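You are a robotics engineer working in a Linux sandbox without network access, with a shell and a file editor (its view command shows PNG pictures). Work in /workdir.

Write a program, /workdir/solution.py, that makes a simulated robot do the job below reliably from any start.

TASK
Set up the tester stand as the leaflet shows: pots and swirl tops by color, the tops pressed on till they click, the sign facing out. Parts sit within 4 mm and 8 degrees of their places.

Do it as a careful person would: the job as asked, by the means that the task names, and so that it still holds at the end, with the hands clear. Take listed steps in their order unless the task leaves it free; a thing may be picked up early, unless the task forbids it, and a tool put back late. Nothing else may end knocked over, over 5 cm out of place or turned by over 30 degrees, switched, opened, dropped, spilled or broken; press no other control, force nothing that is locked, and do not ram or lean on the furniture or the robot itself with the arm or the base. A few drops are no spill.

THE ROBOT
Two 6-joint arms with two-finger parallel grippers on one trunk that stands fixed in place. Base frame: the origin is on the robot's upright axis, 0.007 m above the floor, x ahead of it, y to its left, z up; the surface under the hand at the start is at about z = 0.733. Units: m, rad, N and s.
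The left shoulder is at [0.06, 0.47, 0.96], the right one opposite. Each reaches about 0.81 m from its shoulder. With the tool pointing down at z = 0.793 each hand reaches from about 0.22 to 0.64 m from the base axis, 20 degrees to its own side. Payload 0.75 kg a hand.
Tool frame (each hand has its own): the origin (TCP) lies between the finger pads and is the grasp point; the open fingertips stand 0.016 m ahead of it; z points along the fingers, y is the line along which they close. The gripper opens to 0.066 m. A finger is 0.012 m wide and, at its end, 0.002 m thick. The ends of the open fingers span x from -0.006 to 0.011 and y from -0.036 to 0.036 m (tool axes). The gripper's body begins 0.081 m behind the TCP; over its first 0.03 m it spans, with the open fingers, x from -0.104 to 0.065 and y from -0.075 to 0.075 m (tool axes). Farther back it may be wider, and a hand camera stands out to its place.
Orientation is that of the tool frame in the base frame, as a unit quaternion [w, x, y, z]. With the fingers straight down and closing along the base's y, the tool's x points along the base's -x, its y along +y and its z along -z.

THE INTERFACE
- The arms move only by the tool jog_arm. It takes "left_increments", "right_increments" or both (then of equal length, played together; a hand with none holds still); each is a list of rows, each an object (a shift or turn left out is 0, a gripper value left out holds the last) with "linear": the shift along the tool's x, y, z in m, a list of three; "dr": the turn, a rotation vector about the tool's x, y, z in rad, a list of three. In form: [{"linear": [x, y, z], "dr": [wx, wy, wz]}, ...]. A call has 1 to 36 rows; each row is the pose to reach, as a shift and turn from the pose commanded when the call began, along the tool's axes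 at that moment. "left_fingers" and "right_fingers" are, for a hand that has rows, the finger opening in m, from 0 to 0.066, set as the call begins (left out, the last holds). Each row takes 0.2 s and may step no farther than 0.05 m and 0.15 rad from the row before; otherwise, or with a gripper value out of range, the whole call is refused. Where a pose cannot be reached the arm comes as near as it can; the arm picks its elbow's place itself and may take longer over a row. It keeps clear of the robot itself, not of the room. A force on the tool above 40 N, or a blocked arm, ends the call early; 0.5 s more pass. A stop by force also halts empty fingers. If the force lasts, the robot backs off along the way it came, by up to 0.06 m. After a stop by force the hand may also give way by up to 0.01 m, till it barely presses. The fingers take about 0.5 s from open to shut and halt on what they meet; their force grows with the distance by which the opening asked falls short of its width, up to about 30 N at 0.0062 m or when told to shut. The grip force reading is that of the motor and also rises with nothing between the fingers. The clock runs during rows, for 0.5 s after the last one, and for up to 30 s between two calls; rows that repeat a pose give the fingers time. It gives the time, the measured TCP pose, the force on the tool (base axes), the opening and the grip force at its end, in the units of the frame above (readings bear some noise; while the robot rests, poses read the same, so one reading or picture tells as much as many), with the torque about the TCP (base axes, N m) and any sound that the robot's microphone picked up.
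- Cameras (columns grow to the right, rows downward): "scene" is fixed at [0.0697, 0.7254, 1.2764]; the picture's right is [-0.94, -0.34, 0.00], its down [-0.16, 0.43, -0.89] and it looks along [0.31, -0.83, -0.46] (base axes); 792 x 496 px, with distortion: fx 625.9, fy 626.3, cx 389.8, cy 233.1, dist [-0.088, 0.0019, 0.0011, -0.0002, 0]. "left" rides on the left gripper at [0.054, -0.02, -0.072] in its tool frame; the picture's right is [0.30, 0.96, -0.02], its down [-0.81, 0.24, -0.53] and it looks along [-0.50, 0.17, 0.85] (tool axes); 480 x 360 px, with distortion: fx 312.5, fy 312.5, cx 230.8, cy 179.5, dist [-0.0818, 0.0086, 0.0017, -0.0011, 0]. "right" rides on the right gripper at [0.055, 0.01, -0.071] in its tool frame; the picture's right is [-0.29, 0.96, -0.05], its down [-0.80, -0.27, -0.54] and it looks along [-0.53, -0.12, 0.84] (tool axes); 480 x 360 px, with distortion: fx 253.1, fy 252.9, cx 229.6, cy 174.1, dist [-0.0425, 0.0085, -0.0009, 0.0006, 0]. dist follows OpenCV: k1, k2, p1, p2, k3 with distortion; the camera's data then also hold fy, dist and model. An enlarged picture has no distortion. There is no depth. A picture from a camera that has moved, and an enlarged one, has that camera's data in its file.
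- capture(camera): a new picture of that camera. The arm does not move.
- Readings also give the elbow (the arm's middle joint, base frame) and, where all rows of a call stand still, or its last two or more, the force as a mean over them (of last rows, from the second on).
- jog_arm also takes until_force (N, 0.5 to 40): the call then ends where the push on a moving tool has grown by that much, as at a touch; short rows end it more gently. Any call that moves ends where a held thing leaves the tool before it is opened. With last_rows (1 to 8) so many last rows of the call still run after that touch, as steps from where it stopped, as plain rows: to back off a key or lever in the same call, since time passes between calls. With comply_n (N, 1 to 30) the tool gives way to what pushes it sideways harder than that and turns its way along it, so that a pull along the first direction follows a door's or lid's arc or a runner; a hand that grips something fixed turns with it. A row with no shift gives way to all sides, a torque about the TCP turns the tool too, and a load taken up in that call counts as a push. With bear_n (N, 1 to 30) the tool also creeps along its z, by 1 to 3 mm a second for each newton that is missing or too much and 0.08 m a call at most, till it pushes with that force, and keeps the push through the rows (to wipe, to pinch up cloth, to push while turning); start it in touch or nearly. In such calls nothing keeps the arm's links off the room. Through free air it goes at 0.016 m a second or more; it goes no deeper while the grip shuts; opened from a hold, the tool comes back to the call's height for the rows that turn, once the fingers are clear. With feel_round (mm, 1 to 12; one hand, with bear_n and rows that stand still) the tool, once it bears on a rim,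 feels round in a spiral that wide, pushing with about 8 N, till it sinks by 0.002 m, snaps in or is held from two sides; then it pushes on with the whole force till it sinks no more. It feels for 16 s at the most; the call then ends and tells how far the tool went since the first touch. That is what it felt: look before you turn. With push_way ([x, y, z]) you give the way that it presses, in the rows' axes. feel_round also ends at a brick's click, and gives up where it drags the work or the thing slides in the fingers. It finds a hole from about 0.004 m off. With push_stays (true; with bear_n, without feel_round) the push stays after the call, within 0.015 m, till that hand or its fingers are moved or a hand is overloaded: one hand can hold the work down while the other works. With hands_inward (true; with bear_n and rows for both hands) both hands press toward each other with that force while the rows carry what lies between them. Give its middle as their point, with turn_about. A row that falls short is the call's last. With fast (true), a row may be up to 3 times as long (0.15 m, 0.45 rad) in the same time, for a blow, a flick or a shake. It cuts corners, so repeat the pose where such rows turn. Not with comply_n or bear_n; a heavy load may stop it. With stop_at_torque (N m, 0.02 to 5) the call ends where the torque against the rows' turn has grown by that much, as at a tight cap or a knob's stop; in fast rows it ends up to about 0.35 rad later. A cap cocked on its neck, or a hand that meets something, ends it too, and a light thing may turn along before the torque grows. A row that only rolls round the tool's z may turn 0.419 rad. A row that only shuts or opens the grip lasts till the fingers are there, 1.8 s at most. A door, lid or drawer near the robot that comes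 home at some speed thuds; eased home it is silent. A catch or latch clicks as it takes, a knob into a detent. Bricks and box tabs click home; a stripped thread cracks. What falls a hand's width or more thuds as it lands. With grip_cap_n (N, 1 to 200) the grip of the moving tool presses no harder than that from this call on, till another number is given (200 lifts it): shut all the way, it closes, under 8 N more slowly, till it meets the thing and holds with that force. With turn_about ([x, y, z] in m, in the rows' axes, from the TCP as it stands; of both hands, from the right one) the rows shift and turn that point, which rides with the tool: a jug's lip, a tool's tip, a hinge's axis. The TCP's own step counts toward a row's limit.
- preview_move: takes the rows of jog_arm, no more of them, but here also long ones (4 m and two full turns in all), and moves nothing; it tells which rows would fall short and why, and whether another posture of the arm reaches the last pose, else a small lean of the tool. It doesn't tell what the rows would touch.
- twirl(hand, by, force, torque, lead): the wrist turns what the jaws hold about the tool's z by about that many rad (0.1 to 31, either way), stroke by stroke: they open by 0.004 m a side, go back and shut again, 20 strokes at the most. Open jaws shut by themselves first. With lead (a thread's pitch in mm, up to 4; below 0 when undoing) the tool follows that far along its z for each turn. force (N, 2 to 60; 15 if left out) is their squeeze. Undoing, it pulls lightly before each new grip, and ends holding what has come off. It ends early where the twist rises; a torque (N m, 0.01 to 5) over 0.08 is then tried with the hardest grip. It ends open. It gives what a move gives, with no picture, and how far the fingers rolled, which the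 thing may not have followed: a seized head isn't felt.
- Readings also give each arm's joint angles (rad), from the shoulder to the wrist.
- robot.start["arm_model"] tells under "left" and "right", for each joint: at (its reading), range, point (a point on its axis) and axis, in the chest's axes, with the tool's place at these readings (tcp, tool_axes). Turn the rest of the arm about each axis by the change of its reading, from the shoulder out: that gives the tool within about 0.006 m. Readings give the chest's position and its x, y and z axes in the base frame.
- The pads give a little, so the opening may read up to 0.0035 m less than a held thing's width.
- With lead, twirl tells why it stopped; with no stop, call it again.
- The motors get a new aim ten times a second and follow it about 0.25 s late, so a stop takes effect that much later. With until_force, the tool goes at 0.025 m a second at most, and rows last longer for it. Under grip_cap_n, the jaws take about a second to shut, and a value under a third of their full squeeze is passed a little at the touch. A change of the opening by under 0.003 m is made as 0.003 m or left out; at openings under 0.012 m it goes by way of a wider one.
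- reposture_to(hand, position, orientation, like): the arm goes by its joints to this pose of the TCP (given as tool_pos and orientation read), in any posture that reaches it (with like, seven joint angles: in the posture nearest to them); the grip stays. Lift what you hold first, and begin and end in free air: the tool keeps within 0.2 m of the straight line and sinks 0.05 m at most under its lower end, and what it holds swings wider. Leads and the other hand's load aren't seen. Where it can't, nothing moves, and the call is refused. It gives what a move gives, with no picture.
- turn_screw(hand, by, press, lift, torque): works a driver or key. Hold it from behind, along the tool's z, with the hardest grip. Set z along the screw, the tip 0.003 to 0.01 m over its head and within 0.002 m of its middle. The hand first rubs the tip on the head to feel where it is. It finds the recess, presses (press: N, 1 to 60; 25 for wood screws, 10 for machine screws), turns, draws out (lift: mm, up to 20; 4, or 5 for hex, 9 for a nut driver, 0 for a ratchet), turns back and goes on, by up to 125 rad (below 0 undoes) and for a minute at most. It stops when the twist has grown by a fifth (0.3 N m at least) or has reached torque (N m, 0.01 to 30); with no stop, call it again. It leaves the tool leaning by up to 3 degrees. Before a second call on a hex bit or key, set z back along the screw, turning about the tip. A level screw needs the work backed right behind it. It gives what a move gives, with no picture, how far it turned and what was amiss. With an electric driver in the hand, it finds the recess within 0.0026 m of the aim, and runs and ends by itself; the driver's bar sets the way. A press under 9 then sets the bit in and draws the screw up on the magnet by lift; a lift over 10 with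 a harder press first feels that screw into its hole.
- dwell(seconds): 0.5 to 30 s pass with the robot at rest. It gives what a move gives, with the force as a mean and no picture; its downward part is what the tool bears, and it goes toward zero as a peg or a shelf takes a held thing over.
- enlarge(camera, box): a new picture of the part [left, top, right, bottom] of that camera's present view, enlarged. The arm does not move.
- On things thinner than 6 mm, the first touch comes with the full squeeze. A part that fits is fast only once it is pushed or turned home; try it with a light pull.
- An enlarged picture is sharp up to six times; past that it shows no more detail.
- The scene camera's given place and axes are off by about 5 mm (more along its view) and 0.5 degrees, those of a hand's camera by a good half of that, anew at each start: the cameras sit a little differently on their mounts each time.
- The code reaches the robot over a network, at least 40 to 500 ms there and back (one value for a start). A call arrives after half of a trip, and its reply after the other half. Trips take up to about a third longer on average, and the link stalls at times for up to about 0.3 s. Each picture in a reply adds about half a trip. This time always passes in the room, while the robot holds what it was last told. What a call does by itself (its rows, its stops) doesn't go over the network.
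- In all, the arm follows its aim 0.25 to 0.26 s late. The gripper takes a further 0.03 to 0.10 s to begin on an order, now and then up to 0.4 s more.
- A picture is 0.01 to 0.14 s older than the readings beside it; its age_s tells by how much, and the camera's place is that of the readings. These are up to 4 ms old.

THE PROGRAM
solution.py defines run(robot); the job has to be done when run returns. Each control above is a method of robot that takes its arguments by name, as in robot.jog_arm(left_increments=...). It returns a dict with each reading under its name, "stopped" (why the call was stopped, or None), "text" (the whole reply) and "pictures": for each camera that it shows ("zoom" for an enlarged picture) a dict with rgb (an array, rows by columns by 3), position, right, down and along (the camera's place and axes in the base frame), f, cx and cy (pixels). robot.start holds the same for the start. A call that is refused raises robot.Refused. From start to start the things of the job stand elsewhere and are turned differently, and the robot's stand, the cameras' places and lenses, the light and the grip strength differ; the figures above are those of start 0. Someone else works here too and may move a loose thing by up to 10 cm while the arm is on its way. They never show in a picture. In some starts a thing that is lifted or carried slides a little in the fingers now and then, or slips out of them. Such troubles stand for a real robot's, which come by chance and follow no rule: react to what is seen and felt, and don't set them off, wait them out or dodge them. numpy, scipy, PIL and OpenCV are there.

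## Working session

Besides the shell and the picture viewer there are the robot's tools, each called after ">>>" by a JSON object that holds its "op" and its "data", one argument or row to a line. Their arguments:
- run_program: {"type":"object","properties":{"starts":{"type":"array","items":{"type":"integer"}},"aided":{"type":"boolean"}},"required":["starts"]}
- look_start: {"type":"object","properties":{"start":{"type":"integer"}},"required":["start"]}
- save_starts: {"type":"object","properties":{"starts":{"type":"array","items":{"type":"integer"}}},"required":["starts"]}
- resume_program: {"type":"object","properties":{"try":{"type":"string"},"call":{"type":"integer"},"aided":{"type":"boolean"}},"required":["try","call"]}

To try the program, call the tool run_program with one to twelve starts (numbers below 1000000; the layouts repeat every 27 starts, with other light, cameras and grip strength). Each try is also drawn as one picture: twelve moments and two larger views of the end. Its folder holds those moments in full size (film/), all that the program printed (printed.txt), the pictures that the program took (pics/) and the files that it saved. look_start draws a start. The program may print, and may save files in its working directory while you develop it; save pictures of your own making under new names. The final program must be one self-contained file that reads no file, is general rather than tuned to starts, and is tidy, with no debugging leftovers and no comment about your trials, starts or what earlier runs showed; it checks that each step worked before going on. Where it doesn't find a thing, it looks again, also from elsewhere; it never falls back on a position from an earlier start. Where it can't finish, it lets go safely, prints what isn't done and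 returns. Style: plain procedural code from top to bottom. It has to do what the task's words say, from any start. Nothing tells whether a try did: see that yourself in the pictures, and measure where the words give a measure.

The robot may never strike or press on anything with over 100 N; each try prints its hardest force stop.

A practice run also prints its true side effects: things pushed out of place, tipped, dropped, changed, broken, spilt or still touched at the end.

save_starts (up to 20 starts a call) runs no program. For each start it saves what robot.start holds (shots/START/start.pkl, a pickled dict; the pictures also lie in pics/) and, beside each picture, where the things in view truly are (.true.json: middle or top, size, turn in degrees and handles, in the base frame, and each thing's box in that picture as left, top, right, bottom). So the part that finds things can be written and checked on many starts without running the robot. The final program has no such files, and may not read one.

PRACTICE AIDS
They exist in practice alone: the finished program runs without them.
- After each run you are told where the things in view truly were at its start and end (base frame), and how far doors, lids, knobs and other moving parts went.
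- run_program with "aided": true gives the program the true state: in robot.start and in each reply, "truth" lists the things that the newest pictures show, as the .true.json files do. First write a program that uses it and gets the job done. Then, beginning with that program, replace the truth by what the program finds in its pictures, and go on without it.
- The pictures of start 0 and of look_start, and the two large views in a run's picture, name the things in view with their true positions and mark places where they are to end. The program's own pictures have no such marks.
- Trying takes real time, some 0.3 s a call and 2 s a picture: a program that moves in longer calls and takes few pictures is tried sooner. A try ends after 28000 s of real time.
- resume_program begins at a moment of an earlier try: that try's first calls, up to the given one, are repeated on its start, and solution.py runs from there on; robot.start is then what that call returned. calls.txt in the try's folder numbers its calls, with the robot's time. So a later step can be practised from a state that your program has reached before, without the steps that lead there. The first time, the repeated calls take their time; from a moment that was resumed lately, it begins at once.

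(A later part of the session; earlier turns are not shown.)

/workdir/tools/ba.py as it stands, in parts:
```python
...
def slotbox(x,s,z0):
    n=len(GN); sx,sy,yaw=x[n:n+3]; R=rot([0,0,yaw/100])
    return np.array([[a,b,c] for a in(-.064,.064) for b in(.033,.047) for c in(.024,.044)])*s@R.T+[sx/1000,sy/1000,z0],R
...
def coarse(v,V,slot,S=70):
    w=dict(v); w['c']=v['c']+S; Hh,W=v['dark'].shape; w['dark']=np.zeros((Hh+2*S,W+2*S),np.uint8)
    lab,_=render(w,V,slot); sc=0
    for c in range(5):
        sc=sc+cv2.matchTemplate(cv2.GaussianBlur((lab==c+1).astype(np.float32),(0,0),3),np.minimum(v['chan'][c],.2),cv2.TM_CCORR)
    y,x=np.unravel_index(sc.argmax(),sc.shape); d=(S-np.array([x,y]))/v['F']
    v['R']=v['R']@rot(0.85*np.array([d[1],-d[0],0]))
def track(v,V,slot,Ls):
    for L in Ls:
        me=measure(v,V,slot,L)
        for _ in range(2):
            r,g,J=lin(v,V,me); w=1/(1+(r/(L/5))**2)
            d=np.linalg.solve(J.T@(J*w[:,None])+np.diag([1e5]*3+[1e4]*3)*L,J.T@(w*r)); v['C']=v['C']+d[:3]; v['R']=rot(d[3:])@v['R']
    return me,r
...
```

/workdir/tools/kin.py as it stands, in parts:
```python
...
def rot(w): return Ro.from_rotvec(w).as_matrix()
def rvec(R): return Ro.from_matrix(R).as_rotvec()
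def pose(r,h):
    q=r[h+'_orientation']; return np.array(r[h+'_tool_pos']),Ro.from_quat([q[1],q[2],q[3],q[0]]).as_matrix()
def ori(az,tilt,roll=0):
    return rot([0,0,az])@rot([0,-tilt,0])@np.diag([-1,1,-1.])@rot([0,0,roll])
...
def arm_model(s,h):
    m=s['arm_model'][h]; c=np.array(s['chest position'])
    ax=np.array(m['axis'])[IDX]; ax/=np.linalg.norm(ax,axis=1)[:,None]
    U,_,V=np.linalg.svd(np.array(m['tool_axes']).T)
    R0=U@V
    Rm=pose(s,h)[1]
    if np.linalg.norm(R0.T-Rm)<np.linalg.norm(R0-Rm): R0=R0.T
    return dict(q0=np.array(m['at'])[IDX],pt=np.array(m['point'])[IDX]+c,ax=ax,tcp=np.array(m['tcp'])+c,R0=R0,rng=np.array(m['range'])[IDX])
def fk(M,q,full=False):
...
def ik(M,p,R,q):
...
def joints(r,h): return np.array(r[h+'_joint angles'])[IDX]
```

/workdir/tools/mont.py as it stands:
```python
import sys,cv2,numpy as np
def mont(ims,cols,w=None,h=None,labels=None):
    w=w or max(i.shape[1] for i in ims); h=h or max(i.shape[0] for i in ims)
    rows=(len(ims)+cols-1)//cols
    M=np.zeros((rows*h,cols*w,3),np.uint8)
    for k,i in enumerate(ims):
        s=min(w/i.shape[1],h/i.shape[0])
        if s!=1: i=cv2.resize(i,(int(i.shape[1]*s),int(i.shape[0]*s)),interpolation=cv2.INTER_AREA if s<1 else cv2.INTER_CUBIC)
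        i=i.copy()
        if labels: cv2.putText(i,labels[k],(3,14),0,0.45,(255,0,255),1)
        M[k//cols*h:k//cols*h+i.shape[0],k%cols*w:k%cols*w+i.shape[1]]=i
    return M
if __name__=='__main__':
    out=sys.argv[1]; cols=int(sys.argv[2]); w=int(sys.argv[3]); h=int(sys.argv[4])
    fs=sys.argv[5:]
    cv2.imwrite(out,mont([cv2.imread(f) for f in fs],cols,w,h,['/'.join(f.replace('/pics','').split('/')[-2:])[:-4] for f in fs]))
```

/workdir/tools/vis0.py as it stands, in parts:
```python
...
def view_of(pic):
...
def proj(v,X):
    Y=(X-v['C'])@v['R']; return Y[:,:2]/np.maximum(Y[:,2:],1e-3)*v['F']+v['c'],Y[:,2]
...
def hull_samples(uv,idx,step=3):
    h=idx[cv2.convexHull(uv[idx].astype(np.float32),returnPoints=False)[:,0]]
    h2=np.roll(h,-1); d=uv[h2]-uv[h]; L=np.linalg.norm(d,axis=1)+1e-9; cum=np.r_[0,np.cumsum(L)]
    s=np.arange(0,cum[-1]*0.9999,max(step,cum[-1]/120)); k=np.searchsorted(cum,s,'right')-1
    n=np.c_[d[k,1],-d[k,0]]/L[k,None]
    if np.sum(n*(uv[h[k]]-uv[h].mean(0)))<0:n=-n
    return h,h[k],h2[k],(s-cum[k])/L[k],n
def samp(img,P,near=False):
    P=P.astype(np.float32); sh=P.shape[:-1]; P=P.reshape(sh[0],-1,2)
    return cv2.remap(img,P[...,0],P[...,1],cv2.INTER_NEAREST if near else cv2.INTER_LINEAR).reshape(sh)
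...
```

>>> {"op": "run_program", "data": {
  "starts": [8,5],
  "aided": true
}}

```text
start 8: the program ran to its end; ended at 223 s after 99 calls; force stops 0; side effects: none; picture: runs/005_start8/film.png
truly, at the start (base frame, m): tester stand middle [0.542, 0.015, 0.766], turned -2.0 degrees; red tester pot middle [0.333, 0.352, 0.757], turned -80.0 degrees; orange tester pot middle [0.503, 0.328, 0.757], turned -149.0 degrees; yellow tester pot middle [0.609, 0.33, 0.757], turned 153.0 degrees; green tester pot middle [0.343, -0.073, 0.757], turned -147.0 degrees; blue tester pot middle [0.478, -0.225, 0.757], turned 123.0 degrees; tester sign middle [0.665, -0.245, 0.803], turned -97.0 degrees; red swirl top middle [0.592, -0.192, 0.762], turned 88.0 degrees; orange swirl top middle [0.521, 0.174, 0.762], turned 17.0 degrees; yellow swirl top middle [0.425, -0.115, 0.762], turned -167.0 degrees; green swirl top middle [0.425, -0.182, 0.762], turned 11.0 degrees; blue swirl top middle [0.593, 0.111, 0.762], turned -50.0 degrees; glue stick pack middle [0.516, -0.388, 0.792], turned -89.0 degrees; shelf divider middle [0.42, -0.435, 0.774], turned -97.0 degrees; shelf divider middle [0.431, -0.477, 0.774], turned -98.0 degrees; shelf divider middle [0.41, -0.515, 0.774], turned -97.0 degrees
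truly, at the end (base frame, m): tester stand middle [0.542, 0.015, 0.766], turned -2.0 degrees; red tester pot middle [0.333, 0.352, 0.757], turned -80.0 degrees; orange tester pot middle [0.503, 0.328, 0.757], turned -149.0 degrees; yellow tester pot middle [0.609, 0.33, 0.757], turned 153.0 degrees; green tester pot middle [0.343, -0.073, 0.757], turned -147.0 degrees; blue tester pot middle [0.478, -0.225, 0.757], turned 123.0 degrees; tester sign middle [0.665, -0.245, 0.803], turned -97.0 degrees; red swirl top middle [0.592, -0.192, 0.762], turned 88.0 degrees; orange swirl top middle [0.521, 0.174, 0.762], turned 17.0 degrees; yellow swirl top middle [0.425, -0.115, 0.762], turned -167.0 degrees; green swirl top middle [0.425, -0.182, 0.762], turned 11.0 degrees; blue swirl top middle [0.593, 0.111, 0.762], turned -50.0 degrees; glue stick pack middle [0.516, -0.388, 0.792], turned -89.0 degrees

start 5: the program ran to its end; ended at 235 s after 99 calls; force stops 0; side effects: none; picture: runs/005_start5/film.png
truly, at the start (base frame, m): tester stand middle [0.425, -0.028, 0.752], turned 5.0 degrees; red tester pot middle [0.501, -0.225, 0.743], turned -159.0 degrees; orange tester pot middle [0.421, 0.13, 0.743], turned -48.0 degrees; yellow tester pot middle [0.481, 0.164, 0.743], turned -120.0 degrees; green tester pot middle [0.599, 0.114, 0.743], turned -88.0 degrees; blue tester pot middle [0.334, 0.164, 0.743], turned 67.0 degrees; tester sign middle [0.685, -0.34, 0.787], turned -90.0 degrees; red swirl top middle [0.649, -0.235, 0.748], turned 152.0 degrees; orange swirl top middle [0.409, -0.15, 0.748], turned -126.0 degrees; yellow swirl top middle [0.427, -0.339, 0.748], turned 62.0 degrees; green swirl top middle [0.485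, -0.339, 0.748], turned -59.0 degrees; blue swirl top middle [0.446, 0.271, 0.748], turned -58.0 degrees; glue stick pack middle [0.536, -0.47, 0.774], turned -77.0 degrees; shelf divider middle [0.466, -0.544, 0.76], turned -90.0 degrees
truly, at the end (base frame, m): tester stand middle [0.425, -0.028, 0.752], turned 5.0 degrees; red tester pot middle [0.501, -0.225, 0.743], turned -159.0 degrees; orange tester pot middle [0.421, 0.13, 0.743], turned -48.0 degrees; yellow tester pot middle [0.481, 0.164, 0.743], turned -120.0 degrees; green tester pot middle [0.599, 0.114, 0.743], turned -88.0 degrees; blue tester pot middle [0.334, 0.164, 0.743], turned 67.0 degrees; tester sign middle [0.685, -0.34, 0.787], turned -90.0 degrees; red swirl top middle [0.649, -0.235, 0.748], turned 152.0 degrees; orange swirl top middle [0.409, -0.15, 0.748], turned -126.0 degrees; yellow swirl top middle [0.427, -0.339, 0.748], turned 62.0 degrees; green swirl top middle [0.485, -0.339, 0.748], turned -59.0 degrees; blue swirl top middle [0.446, 0.271, 0.748], turned -58.0 degrees; leaflet middle [0.765, 0.049, 0.865], turned -94.0 degrees; glue stick pack middle [0.536, -0.47, 0.774], turned -77.0 degrees
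```

```bash
cd /workdir; paste <(cut -d']' -f1,2 runs/005_start8/out.txt | tr -s ' ') <(cut -d']' -f1 runs/005_start5/out.txt| tr -s ' '); python3 tools/mont.py tmp/m.png 4 420 315 $(ls runs/005_start5/pics/*.png | tail -11) $(ls runs/005_start5/pics/*.png | sed -n 8p)
```

```text
A 0 [ 0.1 -0.1 -0.6] [-0.5 -1.8 1.2 3.6 -0.4 -6.3	A 0 [-0.7 -2.2 -1.6
A 1 [-0.1 -0.9 -0.6] [ 1.4 -3.5 2.6 3.2 -2.8 -4.6	A 1 [0.7 0.6 1. 
A 2 [ 0.4 -0. 0.8] [ 0.4 -0.6 -1.6 7.8 5.7 -6.6	A 2 [-0.2 1.3 0.8
A 0 [ 0.1 -0.8 -0.1] [ 0.8 -0.4 0.3 3.1 0.2 -0.7	A 0 [-0.5 -2.7 -0.4
A 1 [-0.4 -1.1 0.8] [ 0.7 1.6 0.2 14.3 -2.8 -10.2	A 1 [0.1 0.8 0.4
A 2 [ 1.1 -0. 1. ] [ 1.3 3.3 -1.3 11.1 5.2 -5.9	A 2 [ 0.3 -1.1 0.2
A 0 [ 1.8 -0.9 1.5] [1.6 0.8 1.4 0.3 6.8 2.4	A 0 [ 1.1 -0.6 -0.3
A 1 [-1.6 0. 0. ] [ 1.1 2.7 -0.2 2. -0.2 0.3	A 1 [-1.1 -0.8 -0.1
A 2 [1.8 0.3 1.1] [ 0.6 4.1 -2.1 2.5 12. -1.3	A 2 [-0.8 0. 1.6
B 0 [ 1.5 -1. 4.8] [ 0.8 8.8 0.3 6.1 2.1 -0.6	B 0 [ 0.6 -0.9 4. 
B 1 [-0.7 0.2 -1.5] [ 1.5 5.9 1.1 1.3 -1.5 0.4	B 1 [ 0.9 -0.2 -0.9
B 2 [ 1.2 0.6 -0.4] [0.1 3.1 3.4 2.7 2.6 2.1	B 2 [-0.8 1.5 -0.8
B 0 [ 1.5 -0.2 4.1] [-1.3 7.3 0.2 7.4 2.9 -5.2	B 0 [ 1.6 -1.6 3.1
B 1 [-0.4 -0.2 0.5] [-0.3 8.9 -0.4 4.7 1.1 1.1	B 1 [ 1.1 -0.2 1. 
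B 2 [-0.4 -0.8 -1.1] [ 0.1 7.1 -0.9 10.8 1.2 -4.2	B 2 [-1.8 -0.5 0.6
B 0 [ 0.7 -0.9 4.2] [ 0.6 8.6 -3.8 3.3 4.8 3.6	B 0 [ 0.9 -0.6 5.5
B 1 [2.1 0.5 4. ] [-1.2 12.3 0.7 7.7 7.4 -4.2	B 1 [ 0.1 -0.7 -0.3
B 2 [-0.4 -0.4 1. ] [ 0.7 15. -0.7 2.7 5.7 0.6	B 2 [ 0.2 -0.2 0.8
C 0 [ 1.5 -0.2 5.1] [ 0.3 8.3 3.3 1.2 -3.4 -0.2	C 0 [ 1.1 -1.4 3.9
C 1 [-0.1 0.6 0.4] [ 0.4 10.3 0.3 -4.7 0.9 3.6	C 1 [-0.7 0.4 0.3
C 2 [ 0.2 -0.8 -0.6] [-0.4 8.5 1.3 6.1 1. -5.5	C 2 [ 0.3 -0.3 -0.3
C 0 [ 0.5 -1.6 0.7] [ 0.5 0.7 0.7 12.4 1.4 -7.1	C 0 [-1. -2.7 0.1
C 1 [-0.5 1.1 0.4] [-0.1 1.6 2. 5.8 -4.7 -2.2	C 1 [0.4 0.8 1. 
C 2 [ 1.4 -0.3 1.3] [ 0. 2.8 2.7 6.8 0.9 -3.2	C 2 [0.9 0.6 1.2
C 0 [ 0.5 -0.5 2.2] [ 0. 3.3 0.7 3.4 -0.4 1.1	C 0 [ 0.2 -0.9 2.8
C 1 [0.4 0.5 0.9] [-0.6 7.6 -6.3 2.5 10.2 -2.6	C 1 [ 1.1 -0.4 4.5
C 2 [-0.4 -0.6 2.9] [ 0.5 11.7 -2.9 2.3 0.7 0.6	C 2 [ 0.6 -0.6 1.1
D 0 [1.6 0. 4.1] [-0.8 7.4 -0.3 4. 4.9 -0.6	D 0 [0.6 0.2 4.4
D 1 [ 1.3 -1.2 0.9] [ 1. 6. 5.5 7.2 1.6 -3.4	D 1 [ 1.2 -0.8 -1. 
D 2 [-1.1 0.6 -1.5] [ 1.1 4.2 4.3 1.2 -1.1 2.3	D 2 [-1.5 -0.5 -2.7
D 0 [ 0.9 -0.2 0.9] [ -2.1 0.3 2.1 11.8 0.9 -11.9	D 0 [-1.7 -2.2 -0.4
D 1 [-0.2 -0.4 0.5] [-0.8 1.5 2.2 8.9 -1.2 -5.2	D 1 [2.3 1.4 2.6
D 2 [ 0.8 -1.4 1.3] [ 1.1 4. 0.8 11.4 4.4 -3.6	D 2 [0.1 0.4 1. 
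D 0 [ 2.1 -0.2 3.1] [-0.6 3.7 0.7 4. 8.3 -3.7	D 0 [-0.6 -0.9 0.7
D 1 [-0.6 -0.4 2. ] [ 0.6 7.8 0.5 1.8 3.3 -1.1	D 1 [1.3 0.7 2.9
D 2 [1.4 1. 3. ] [-0.6 11.2 2.7 -0.5 5.5 1.9	D 2 [-0.5 -0.6 1.7
```

View /workdir/tmp/m.png

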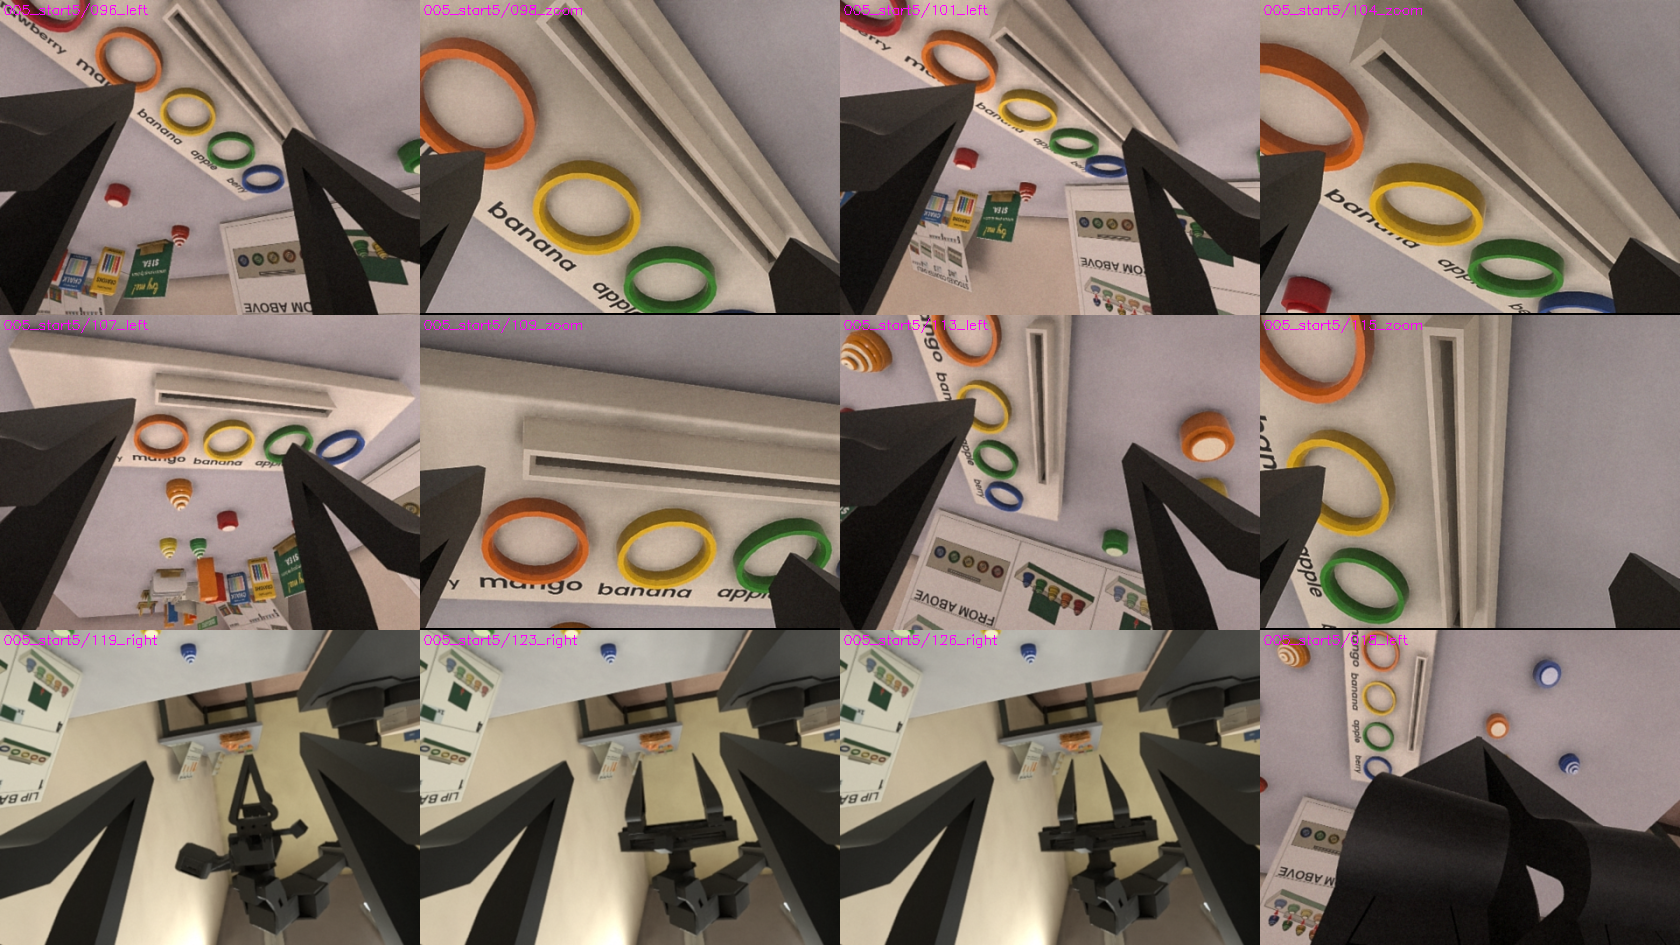

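```bash
cd /workdir; cat > tmp/a.py <<'E'
import sys; sys.path.insert(0,'tools')
from vis0 import *
from mont import mont
s,log=pickle.load(open('runs/005_start5/log.pkl','rb'))
def rect(v,o,a,b,ra,rb,sc,grid=10):
    A,B=np.meshgrid(np.arange(ra[0],ra[1],1/sc),np.arange(rb[0],rb[1],1/sc))
    X=o+(A.reshape(-1,1)*a+B.reshape(-1,1)*b)/1000; uv,_=proj(v,X); uv=uv.reshape(*A.shape,2).astype(np.float32)
    im=cv2.remap(np.ascontiguousarray(v['rgb'][...,::-1]),uv[...,0],uv[...,1],cv2.INTER_CUBIC); im=(255*(im/255.)**.6).astype(np.uint8)
    for x in range(ra[0],ra[1],grid):
        for y in range(rb[0],rb[1],grid): cv2.circle(im,(int((x-ra[0])*sc),int((y-rb[0])*sc)),2 if x==0 or y==0 else 1,(0,0,255),-1)
    return im
ims=[]
for k,ax in((-3,0),(-2,1),(-1,1)):
    l=log[k]; v=view_of(l[3]['pictures']['right']); p,R=pose(l[2],'left')
    ims.append(rect(v,p,R[:,ax],R[:,2],(-130,100),(-150,40),2.4))
for k in(0,2,3): ims.append((255*(log[k][3]['pictures'][log[k][1]]['rgb'][...,::-1]/255.)**.6).astype(np.uint8)); print(log[k][2][log[k][1]+'_opening'])
print(log[4][2]['left_opening'],log[4][2]['left_grip_force'])
cv2.imwrite('tmp/m.png',mont(ims,3,552,440))
E
python3 tmp/a.py
```

```text
0.066
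0.0341
0.0341
0.0 21.4
```

View /workdir/tmp/m.png

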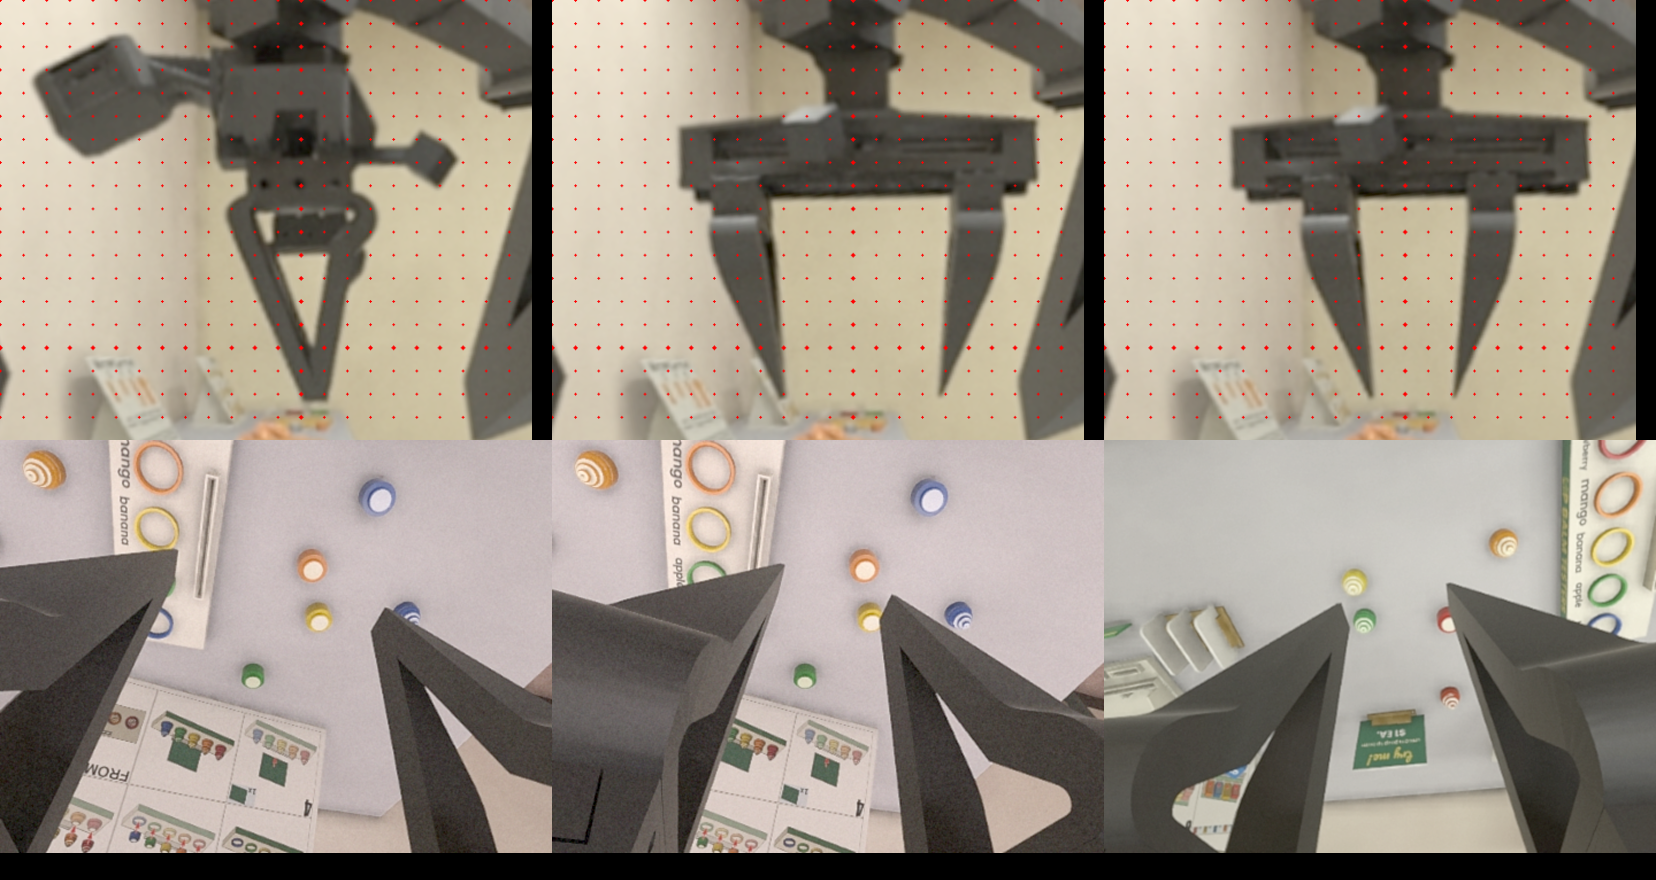

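```bash
cd /workdir
cat > tools/fing.py <<'E'
import sys; sys.path.insert(0,'tools')
from vis0 import *
from mont import mont
np.set_printoptions(linewidth=200,suppress=True,precision=2)
GN=dict(xa=-1,xb=11,yi=0,yo=2,xc=-13,xd=16,yi2=2,yo2=14,xe=16,bias=0)
def verts(x,w):
    g=dict(zip(GN,x)); V=[]
    for s in(1,-1):
        V+=[[g[a],s*(w*500+g[b]),16] for a in('xa','xb') for b in('yi','yo')]+[[g[a],s*(w*500+g[b]),-16] for a,b in(('xc','yi2'),('xc','yo2'),('xd','yi2'),('xe','yo2'))]
    return np.array(V)/1000
groups=[]
def mk(pic,rd,h):
    v=view_of(pic); p,R=pose(rd,h); v['C']=R.T@(v['C']-p); v['R']=R.T@v['R']; v['w']=rd[h+'_opening']; v['C0']=v['C'].copy(); v['R0']=v['R'].copy(); v['g']=v['im'].mean(2); return v
for s in range(14):
    st=pickle.load(open(f'shots/{s}/start.pkl','rb'))
    for k,h in enumerate(('left','right')):
        g=[mk(st['pictures'][h],st,h)]
        if s in(5,8):
            l=pickle.load(open(f'runs/005_start{s}/log.pkl','rb'))[1][2+k]; g.append(mk(l[3]['pictures'][h],l[2],h))
        groups.append((s,h,g,np.zeros(6)))
x0=np.array(list(GN.values()),float); x=x0.copy(); Pc=np.diag(1/np.array([.002]*3+[.003]*3)**2)*3
for it,L in enumerate([20,14,10,8,6,4,4,3,3,3,3,3]):
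    A=np.diag(1/np.array([3]*9+[.3])**2)*3; b=A@(x0-x); ims=[]; rs=[]
    for s,h,g,d in groups:
        Js=[];Gs=[];R_=[]
        for v in g:
            v['C']=v['C0']+d[:3]; v['R']=rot(d[3:])@v['R0']
            V=verts(x,v['w']); dV=np.stack([(verts(x+e,v['w'])-V) for e in np.eye(len(x))],2); uvs,_=proj(v,V); im=cv2.resize(v['rgb'][...,::-1],None,fx=2,fy=2)
            for f in(0,1):
                _,i,j,t,n=hull_samples(uvs,np.arange(8)+8*f); X=V[i]*(1-t[:,None])+V[j]*t[:,None]; uv,z=proj(v,X)
                tt=np.arange(-L-4,L+4.01,.5); p=samp(v['g'],uv[:,None]+tt[None,:,None]*n[:,None])
                sc=p[:,12:-4]-2*p[:,5:-11]; k=sc.argmax(1)+8; gr=np.maximum(p[:,1:]-p[:,:-1],0)**2; tm=tt[:-1]+.25; e=tt[k]
                for _ in range(3):
                    w=gr*np.clip(2.5-np.abs(tm-e[:,None]),0,1); e=(w*tm).sum(1)/(w.sum(1)+1e-9)
                ok=(X[:,2]>-.010)&(sc.max(1)>.15); Y=(X-v['C'])@v['R']; nf=n*v['F']; gg=np.c_[nf/z[:,None],-(nf*Y[:,:2]).sum(1)/z**2]@v['R'].T
                G=np.einsum('ni,nik->nk',gg,dV[i]*(1-t[:,None,None])+dV[j]*t[:,None,None]); G[:,-1]=1
                Js.append(-np.c_[gg,np.cross(X-v['C'],gg)][ok]); Gs.append(G[ok]); R_.append(e[ok]-x[-1])
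                for a in uv[ok]: cv2.circle(im,tuple(np.round(a*2+.5).astype(int)),1,(255,0,255),-1)
            ims.append(im[100:500,150:850])
        J=np.vstack(Js);G=np.vstack(Gs);r=np.concatenate(R_); w=1/(1+(r/(L/5))**2); JW=J.T*w
        S=np.linalg.solve(JW@J+Pc,np.c_[JW@G,JW@r-Pc@d]); GJ=(G.T*w)@J; d+=S[:,-1]; rs.append(np.median(np.abs(r)))
        A+=(G.T*w)@G-GJ@S[:,:-1]; b+=(G.T*w)@r-GJ@S[:,-1]
    if it>0 and it%2 and it<10: x+=np.linalg.solve(A,b)
print(dict(zip(GN,x.round(2).tolist())),np.percentile(rs,[50,90,100]))
D=np.array([g[3] for g in groups])*1000; print(D.mean(0),D.std(0))
for s,h,g,d in groups:
    if s in(0,5,8): print(s,h,d[:3]*1000,d[3:]*57.3)
cv2.imwrite('tmp/m.png',mont([ims[k] for k in(0,10,11,13)],2))
E
python3 tools/fing.py
cat > tmp/a.py <<'E'
import sys; sys.path.insert(0,'tools')
from ba import *
from mont import mont
def rect(v,o,a,b,ra,rb,sc,grid=5):
    A,B=np.meshgrid(np.arange(ra[0],ra[1],1/sc),np.arange(rb[0],rb[1],1/sc))
    X=o+(A.reshape(-1,1)*a+B.reshape(-1,1)*b)/1000; uv,_=proj(v,X); uv=uv.reshape(*A.shape,2).astype(np.float32)
    im=cv2.remap(np.ascontiguousarray(v['rgb'][...,::-1]),uv[...,0],uv[...,1],cv2.INTER_CUBIC)
    for x in range(ra[0],ra[1],grid):
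        for y in range(rb[0],rb[1],grid): cv2.circle(im,(int((x-ra[0])*sc),int((y-rb[0])*sc)),2 if x%20==0 and y%20==0 else 0,(0,0,255),-1)
    return im
ims=[]
for st in(5,8):
    s,log=pickle.load(open(f'runs/005_start{st}/log.pkl','rb')); _,x,_=pickle.load(open(f'runs/004_start{st}/ba.pkl','rb'))
    T=s['truth'][0]; sc=T['size'][0]/.3; z0=T['foot_top_z'][0]; V=verts(x,sc,z0); slot=slotbox(x,sc,z0); n=len(GN)
    for l in log[6:14:2]:
        v=view_of(l[3]['pictures']['left']); coarse(v,V,slot); me,r=track(v,V,slot,[14,10,7,5,4,3,3]); R=slot[1]*sc
        ims.append(rect(v,np.r_[x[n:n+2]/1000,z0+.044*sc],R[:,0],R[:,1],(-75,75),(20,60),5.5))
cv2.imwrite('tmp/m2.png',mont(ims,2))
E
python3 tmp/a.py
```

```text
{'xa': -1.22, 'xb': 8.69, 'yi': -0.1, 'yo': 1.68, 'xc': -12.43, 'xd': 16.0, 'yi2': 2.95, 'yo2': 15.79, 'xe': 15.09, 'bias': -0.12} [0.11 0.14 0.34]
[ 0.05  0.26  0.33 -0.4   0.04  0.56] [2.27 1.79 2.64 0.86 0.42 1.66]
0 left [ 0.66  1.24 -1.44] [ 0.05  0.01 -0.13]
0 right [ 2.9  -1.68 -2.75] [0.01 0.01 0.05]
5 left [ 0.64 -2.11 -1.76] [0.05 0.01 0.01]
5 right [ 0.39 -0.11 -0.39] [-0.06 -0.02  0.17]
8 left [ 2.69  2.63 -0.44] [-0.01  0.03  0.12]
8 right [ 0.77  1.37 -4.37] [-0.1  -0.04  0.09]
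```

View /workdir/tmp/m2.png

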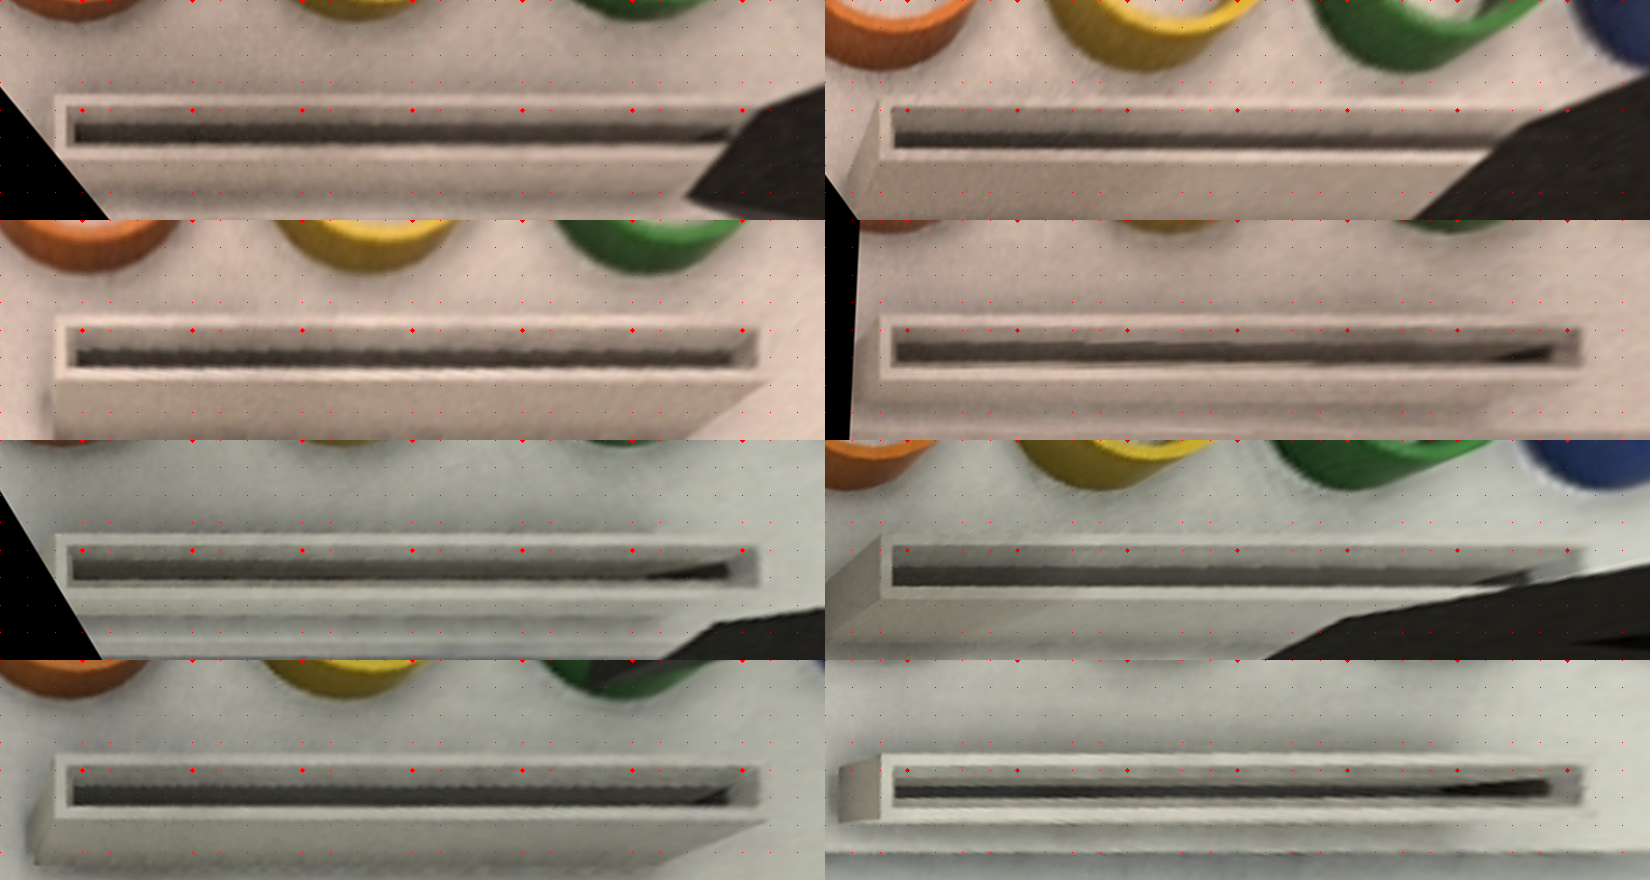

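```bash
cd /workdir
cat tools/kin.py > solution.py; cat >> solution.py <<'E'
def run(robot):
    s=robot.start
    M={h:arm_model(s,h) for h in('left','right')}
    OFF={'left':np.radians([0.43,0.36,-0.46,-1.25,0.27,0.77]),'right':np.radians([-0.25,-0.01,0.02,0.02,0.94,3.21])}
    cmd={h:pose(s,h) for h in('left','right')}
    qc={h:ik(M[h],*cmd[h],joints(s,h)) for h in cmd}
    log=[]; out=open('out.txt','w'); G=np.array([.0035,0,.014]); sg=np.array([.8,1,-1,1,1,1])
    def true(h,q):
        p,R=fk(M[h],q+OFF[h]); return p+R@G,R
    def inv(h,p,R): return ik(M[h],p-R@G,R,qc[h])-OFF[h]
    def meas(h,r): return ik(M[h],*pose(r,h),joints(r,h))
    def play(h,qs,tag='',**k):
        p0,R0=cmd[h]; poses=[fk(M[h],q) for q in qs]
        rows=[{'linear':list(R0.T@(p-p0)),'dr':list(rvec(R0.T@R))} for p,R in poses]
        r=robot.jog_arm(**{h+'_increments':rows},**k)
        cmd[h]=poses[-1]; qc[h]=qs[-1]
        extra={k:v for k,v in r.items() if not k.startswith(('left','right','chest','text','pictures','truth')) and v is not None}
        if tag or r['stopped']: print(tag,np.round(true(h,meas(h,r))[0]*1000,1),'err',np.round((pose(r,h)[0]-cmd[h][0])*1000,1),'F',r[h+'_wrist_force'],r[h+'_opening'],r[h+'_grip_force'],extra,file=out,flush=True)
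        return r
    def go(h,p,R,step=.03,hold=0,**k):
        p0,R0=true(h,qc[h]); d=np.array(p)-p0; w=rvec(R0.T@R)
        n=int(max(np.linalg.norm(d)/step,np.linalg.norm(w)/0.12))+1
        P=[inv(h,p0+d*(i+1)/n,R0@rot(w*(i+1)/n)) for i in range(n)]
        return play(h,P+P[-1:]*hold,**k)
    def settle(h,p,R):
        go(h,p,R); aim=p.copy()
        for it in range(6):
            q=inv(h,aim,R); r=play(h,[q+sg*a*(-1)**i/1000 for i,a in enumerate(np.linspace(14,0,10))]); e=p-true(h,meas(h,r))[0]
            if np.linalg.norm(e)<.001:break
            aim=aim+0.7*e
        print('settle',it,np.round(e*1000,1),file=out); return aim-p
    def sink(h,p,R,n,amp,**k):
        p0=true(h,qc[h])[0]
        return play(h,[inv(h,p0+(p-p0)*min(1,(i+1)/n),R)+sg*amp*min(1,(n+3-i)/4)*(-1)**i for i in range(n+4)],**k)
    def cap(h,p=None):
        d=robot.dwell(seconds=.5); r=robot.capture(camera=h); log.append(('cap',h,d,r))
        if p is not None:
            pic=s['pictures']['scene']; d=p-pic['position']; z=d@pic['along']; u=d@pic['right']/z*pic['f']+pic['cx']; v=d@pic['down']/z*pic['f']+pic['cy']
            robot.enlarge(camera='scene',box=[int(u-80),int(v-60),int(u+80),int(v+40)])
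        print('   ',[(t['centre'],t['tilt']) for t in r['truth'] if t['name'] in(name,'tester stand')],file=out)
    T={t['name']:t for t in s['truth']}; sc=.95; z0=.733; Z=np.array([0,0,1.]); Rs=rot([0,0,np.radians(-95.8)])
    def O(h,p,t): sh=M[h]['pt'][1]; return ori(np.arctan2(p[1]-sh[1],p[0]-sh[0]),np.radians(t))
    for h,name,k,t in(('left','blue tester pot',2,28),('left','orange tester pot',-1,45),('right','orange swirl top',-1,45),('right','blue swirl top',2,20)):
        o='right' if h=='left' else 'left'; go(o,np.array([.33,.42 if o=='left' else -.42,.98]),ori(0,0))
        pot='pot' in name; gh=.015 if pot else .0075; print(name,file=out)
        p=np.r_[T[name]['centre'][:2],z0+gh*sc]; R=O(h,p,t)
        go(h,p+Z*.1,R,**{h+'_fingers':.05}); b=settle(h,p+Z*.03,R)
        sink(h,p+b,R,6,.008,tag='down'); play(h,[qc[h]]*4,tag='shut',**{h+'_fingers':0.}); cap(h,p)
        go(h,p+Z*.1,R,tag='lift')
        p=np.array([.409,.028,z0])+Rs@np.array([.058*k,-.008,.026+gh+(0 if pot else .02)])*sc; R=O(h,p,t); print('seat',p*1000,file=out)
        go(h,p+Z*.07,R); b=settle(h,p+Z*.011,R); cap(h,p)
        for d in((0,.003) if pot else (0,.004,.008,.012,.016,.02,.025,.03)):
            r=sink(h,p+b-Z*d,R,4,.008,tag='in %.0f'%(d*1000))
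            if r['stopped'] or 'click' in r['text']: break
        cap(h,p); sink(h,p+b,R,2,.004,tag='relax'); play(h,[qc[h]]*4,tag='open',**{h+'_fingers':0.044})
        go(h,p+Z*.08,R,step=.015); cap(h)
    name='tester sign'; h='right'; Rs=rot([0,0,np.radians(-80)])
    p=np.array([.685,-.217,.838-.009]); R=Rs@rot([np.radians(19),0,0])@np.diag([1,-1,-1.])
    go(h,np.array([.6,-.22,.9]),R,right_fingers=.025); go(h,p+Z*.025,R); b=settle(h,p+Z*.02,R); cap(h,p)
    sink(h,p+b,R,6,.008,tag='down'); play(h,[qc[h]]*6,tag='shut',right_fingers=0.); cap(h,p)
    for d in(.01,.02,.03,.04): go(h,p+b+Z*d,R,step=.004,tag='up')
    cap(h,p); go(h,p+Z*.06-np.array([.1,0,0]),Rs@np.diag([1,-1,-1.]),tag='back'); cap(h,p-np.array([.1,0,0]))
    pickle.dump((s,log),open('log.pkl','wb')); out.close()
E
```

```text
(no output)
```

>>> {"op": "run_program", "data": {
  "starts": [0],
  "aided": true
}}

```text
start 0: the program crashed; ended at 58 s after 37 calls; force stops 0; side effects: none; picture: runs/006_start0/film.png
truly, at the start (base frame, m): tester stand middle [0.409, 0.028, 0.754], turned -96.0 degrees; red tester pot middle [0.623, 0.268, 0.745], turned 57.0 degrees; orange tester pot middle [0.504, 0.277, 0.745], turned 157.0 degrees; yellow tester pot middle [0.236, 0.118, 0.745], turned 159.0 degrees; green tester pot middle [0.451, 0.25, 0.745], turned -105.0 degrees; blue tester pot middle [0.535, 0.201, 0.745], turned -68.0 degrees; tester sign middle [0.685, -0.217, 0.788], turned -80.0 degrees; red swirl top middle [0.518, -0.119, 0.75], turned -99.0 degrees; orange swirl top middle [0.602, -0.092, 0.75], turned 158.0 degrees; yellow swirl top middle [0.557, -0.254, 0.75], turned -119.0 degrees; green swirl top middle [0.548, -0.317, 0.75], turned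 118.0 degrees; blue swirl top middle [0.445, -0.151, 0.75], turned -28.0 degrees; shelf divider middle [0.464, -0.429, 0.764], turned -85.0 degrees; shelf divider middle [0.497, -0.458, 0.764], turned -77.0 degrees; glue stick pack middle [0.612, -0.425, 0.778], turned -68.0 degrees; shelf divider middle [0.507, -0.513, 0.764], turned -81.0 degrees
truly, at the end (base frame, m): tester stand middle [0.409, 0.028, 0.754], turned -96.0 degrees; red tester pot middle [0.623, 0.268, 0.745], turned 57.0 degrees; orange tester pot middle [0.504, 0.277, 0.745], turned 157.0 degrees; yellow tester pot middle [0.236, 0.118, 0.745], turned 159.0 degrees; green tester pot middle [0.451, 0.25, 0.745], turned -105.0 degrees; blue tester pot middle [0.39, -0.081, 0.769], turned -93.0 degrees; tester sign middle [0.685, -0.217, 0.788], turned -80.0 degrees; red swirl top middle [0.518, -0.119, 0.75], turned -99.0 degrees; orange swirl top middle [0.602, -0.092, 0.75], turned 158.0 degrees; yellow swirl top middle [0.557, -0.254, 0.75], turned -119.0 degrees; green swirl top middle [0.548, -0.317, 0.75], turned 118.0 degrees; blue swirl top middle [0.445, -0.151, 0.75], turned -28.0 degrees; shelf divider middle [0.464, -0.429, 0.764], turned -85.0 degrees; shelf divider middle [0.497, -0.458, 0.764], turned -77.0 degrees; shelf divider middle [0.507, -0.513, 0.764], turned -81.0 degrees; leaflet middle [0.766, 0.053, 0.857], turned -82.0 degrees
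Traceback (most recent call last):
  File "solution.py", line 85, in run
    go(h,p+Z*.1,R,**{h+'_fingers':.05}); b=settle(h,p+Z*.03,R)
                                           ~~~~~~^^^^^^^^^^^^^
  File "solution.py", line 66, in settle
    q=inv(h,aim,R); r=play(h,[q+sg*a*(-1)**i/1000 for i,a in enumerate(np.linspace(14,0,10))]); e=p-true(h,meas(h,r))[0]
                      ~~~~^^^^^^^^^^^^^^^^^^^^^^^^^^^^^^^^^^^^^^^^^^^^^^^^^^^^^^^^^^^^^^^^^^^^
  File "solution.py", line 53, in play
    r=robot.jog_arm(**{h+'_increments':rows},**k)
Refused: row 1 steps farther than a row can; nothing moved
```

```bash
cd /workdir; cat runs/006_start0/out.txt | tr -s ' '; python3 tools/mont.py tmp/m.png 5 380 270 $(ls runs/006_start0/pics/*.png | tail -n +4)
```

```text
blue tester pot
settle 1 [ 0. -0.1 0.8]
down [533.7 201.7 747.2] err [-3.3 -1.9 0.2] F [-3.2, 2.1, 2.1] 0.0499 0.1 {'t': 13.5}
shut [535.4 201.3 748.3] err [-1.8 -2.3 1.2] F [-1.6, 1.1, 0.5] 0.0307 29.5 {'t': 15.1}
 [([0.409, 0.028, 0.754], 0), ([0.536, 0.2, 0.746], 1)]
lift [529.7 205.2 833.7] err [ -4.9 4. -13.4] F [-0.5, 0.9, -1.3] 0.0307 29.6 {'t': 17.8}
seat [390.30250266 -80.86782625 771.95 ]
settle 5 [ 1. 0.7 -1.5]
 [([0.409, 0.028, 0.754], 0), ([0.39, -0.084, 0.782], 1)]
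in 0 [390.6 -85.2 779.5] err [-0.1 -2.9 5.9] F [-1.1, 0.0, 0.7] 0.0307 30.0 {'t': 40.3}
in 3 [391.5 -86.4 779.3] err [ 0.8 -4.1 8.7] F [-1.7, 3.3, 3.5] 0.0307 29.9 {'t': 42.5}
 [([0.409, 0.028, 0.754], 0), ([0.392, -0.088, 0.777], 1)]
relax [392. -86.9 779.5] err [ 1.3 -4.5 5.9] F [1.5, -3.1, 5.1] 0.0307 29.9 {'t': 45.6}
open [392.1 -86.9 779.5] err [ 1.4 -4.5 5.9] F [-1.6, 1.1, -0.3] 0.0437 0.0 {'t': 47.5}
 [([0.409, 0.028, 0.754], 0), ([0.39, -0.081, 0.769], 0)]
orange tester pot
```

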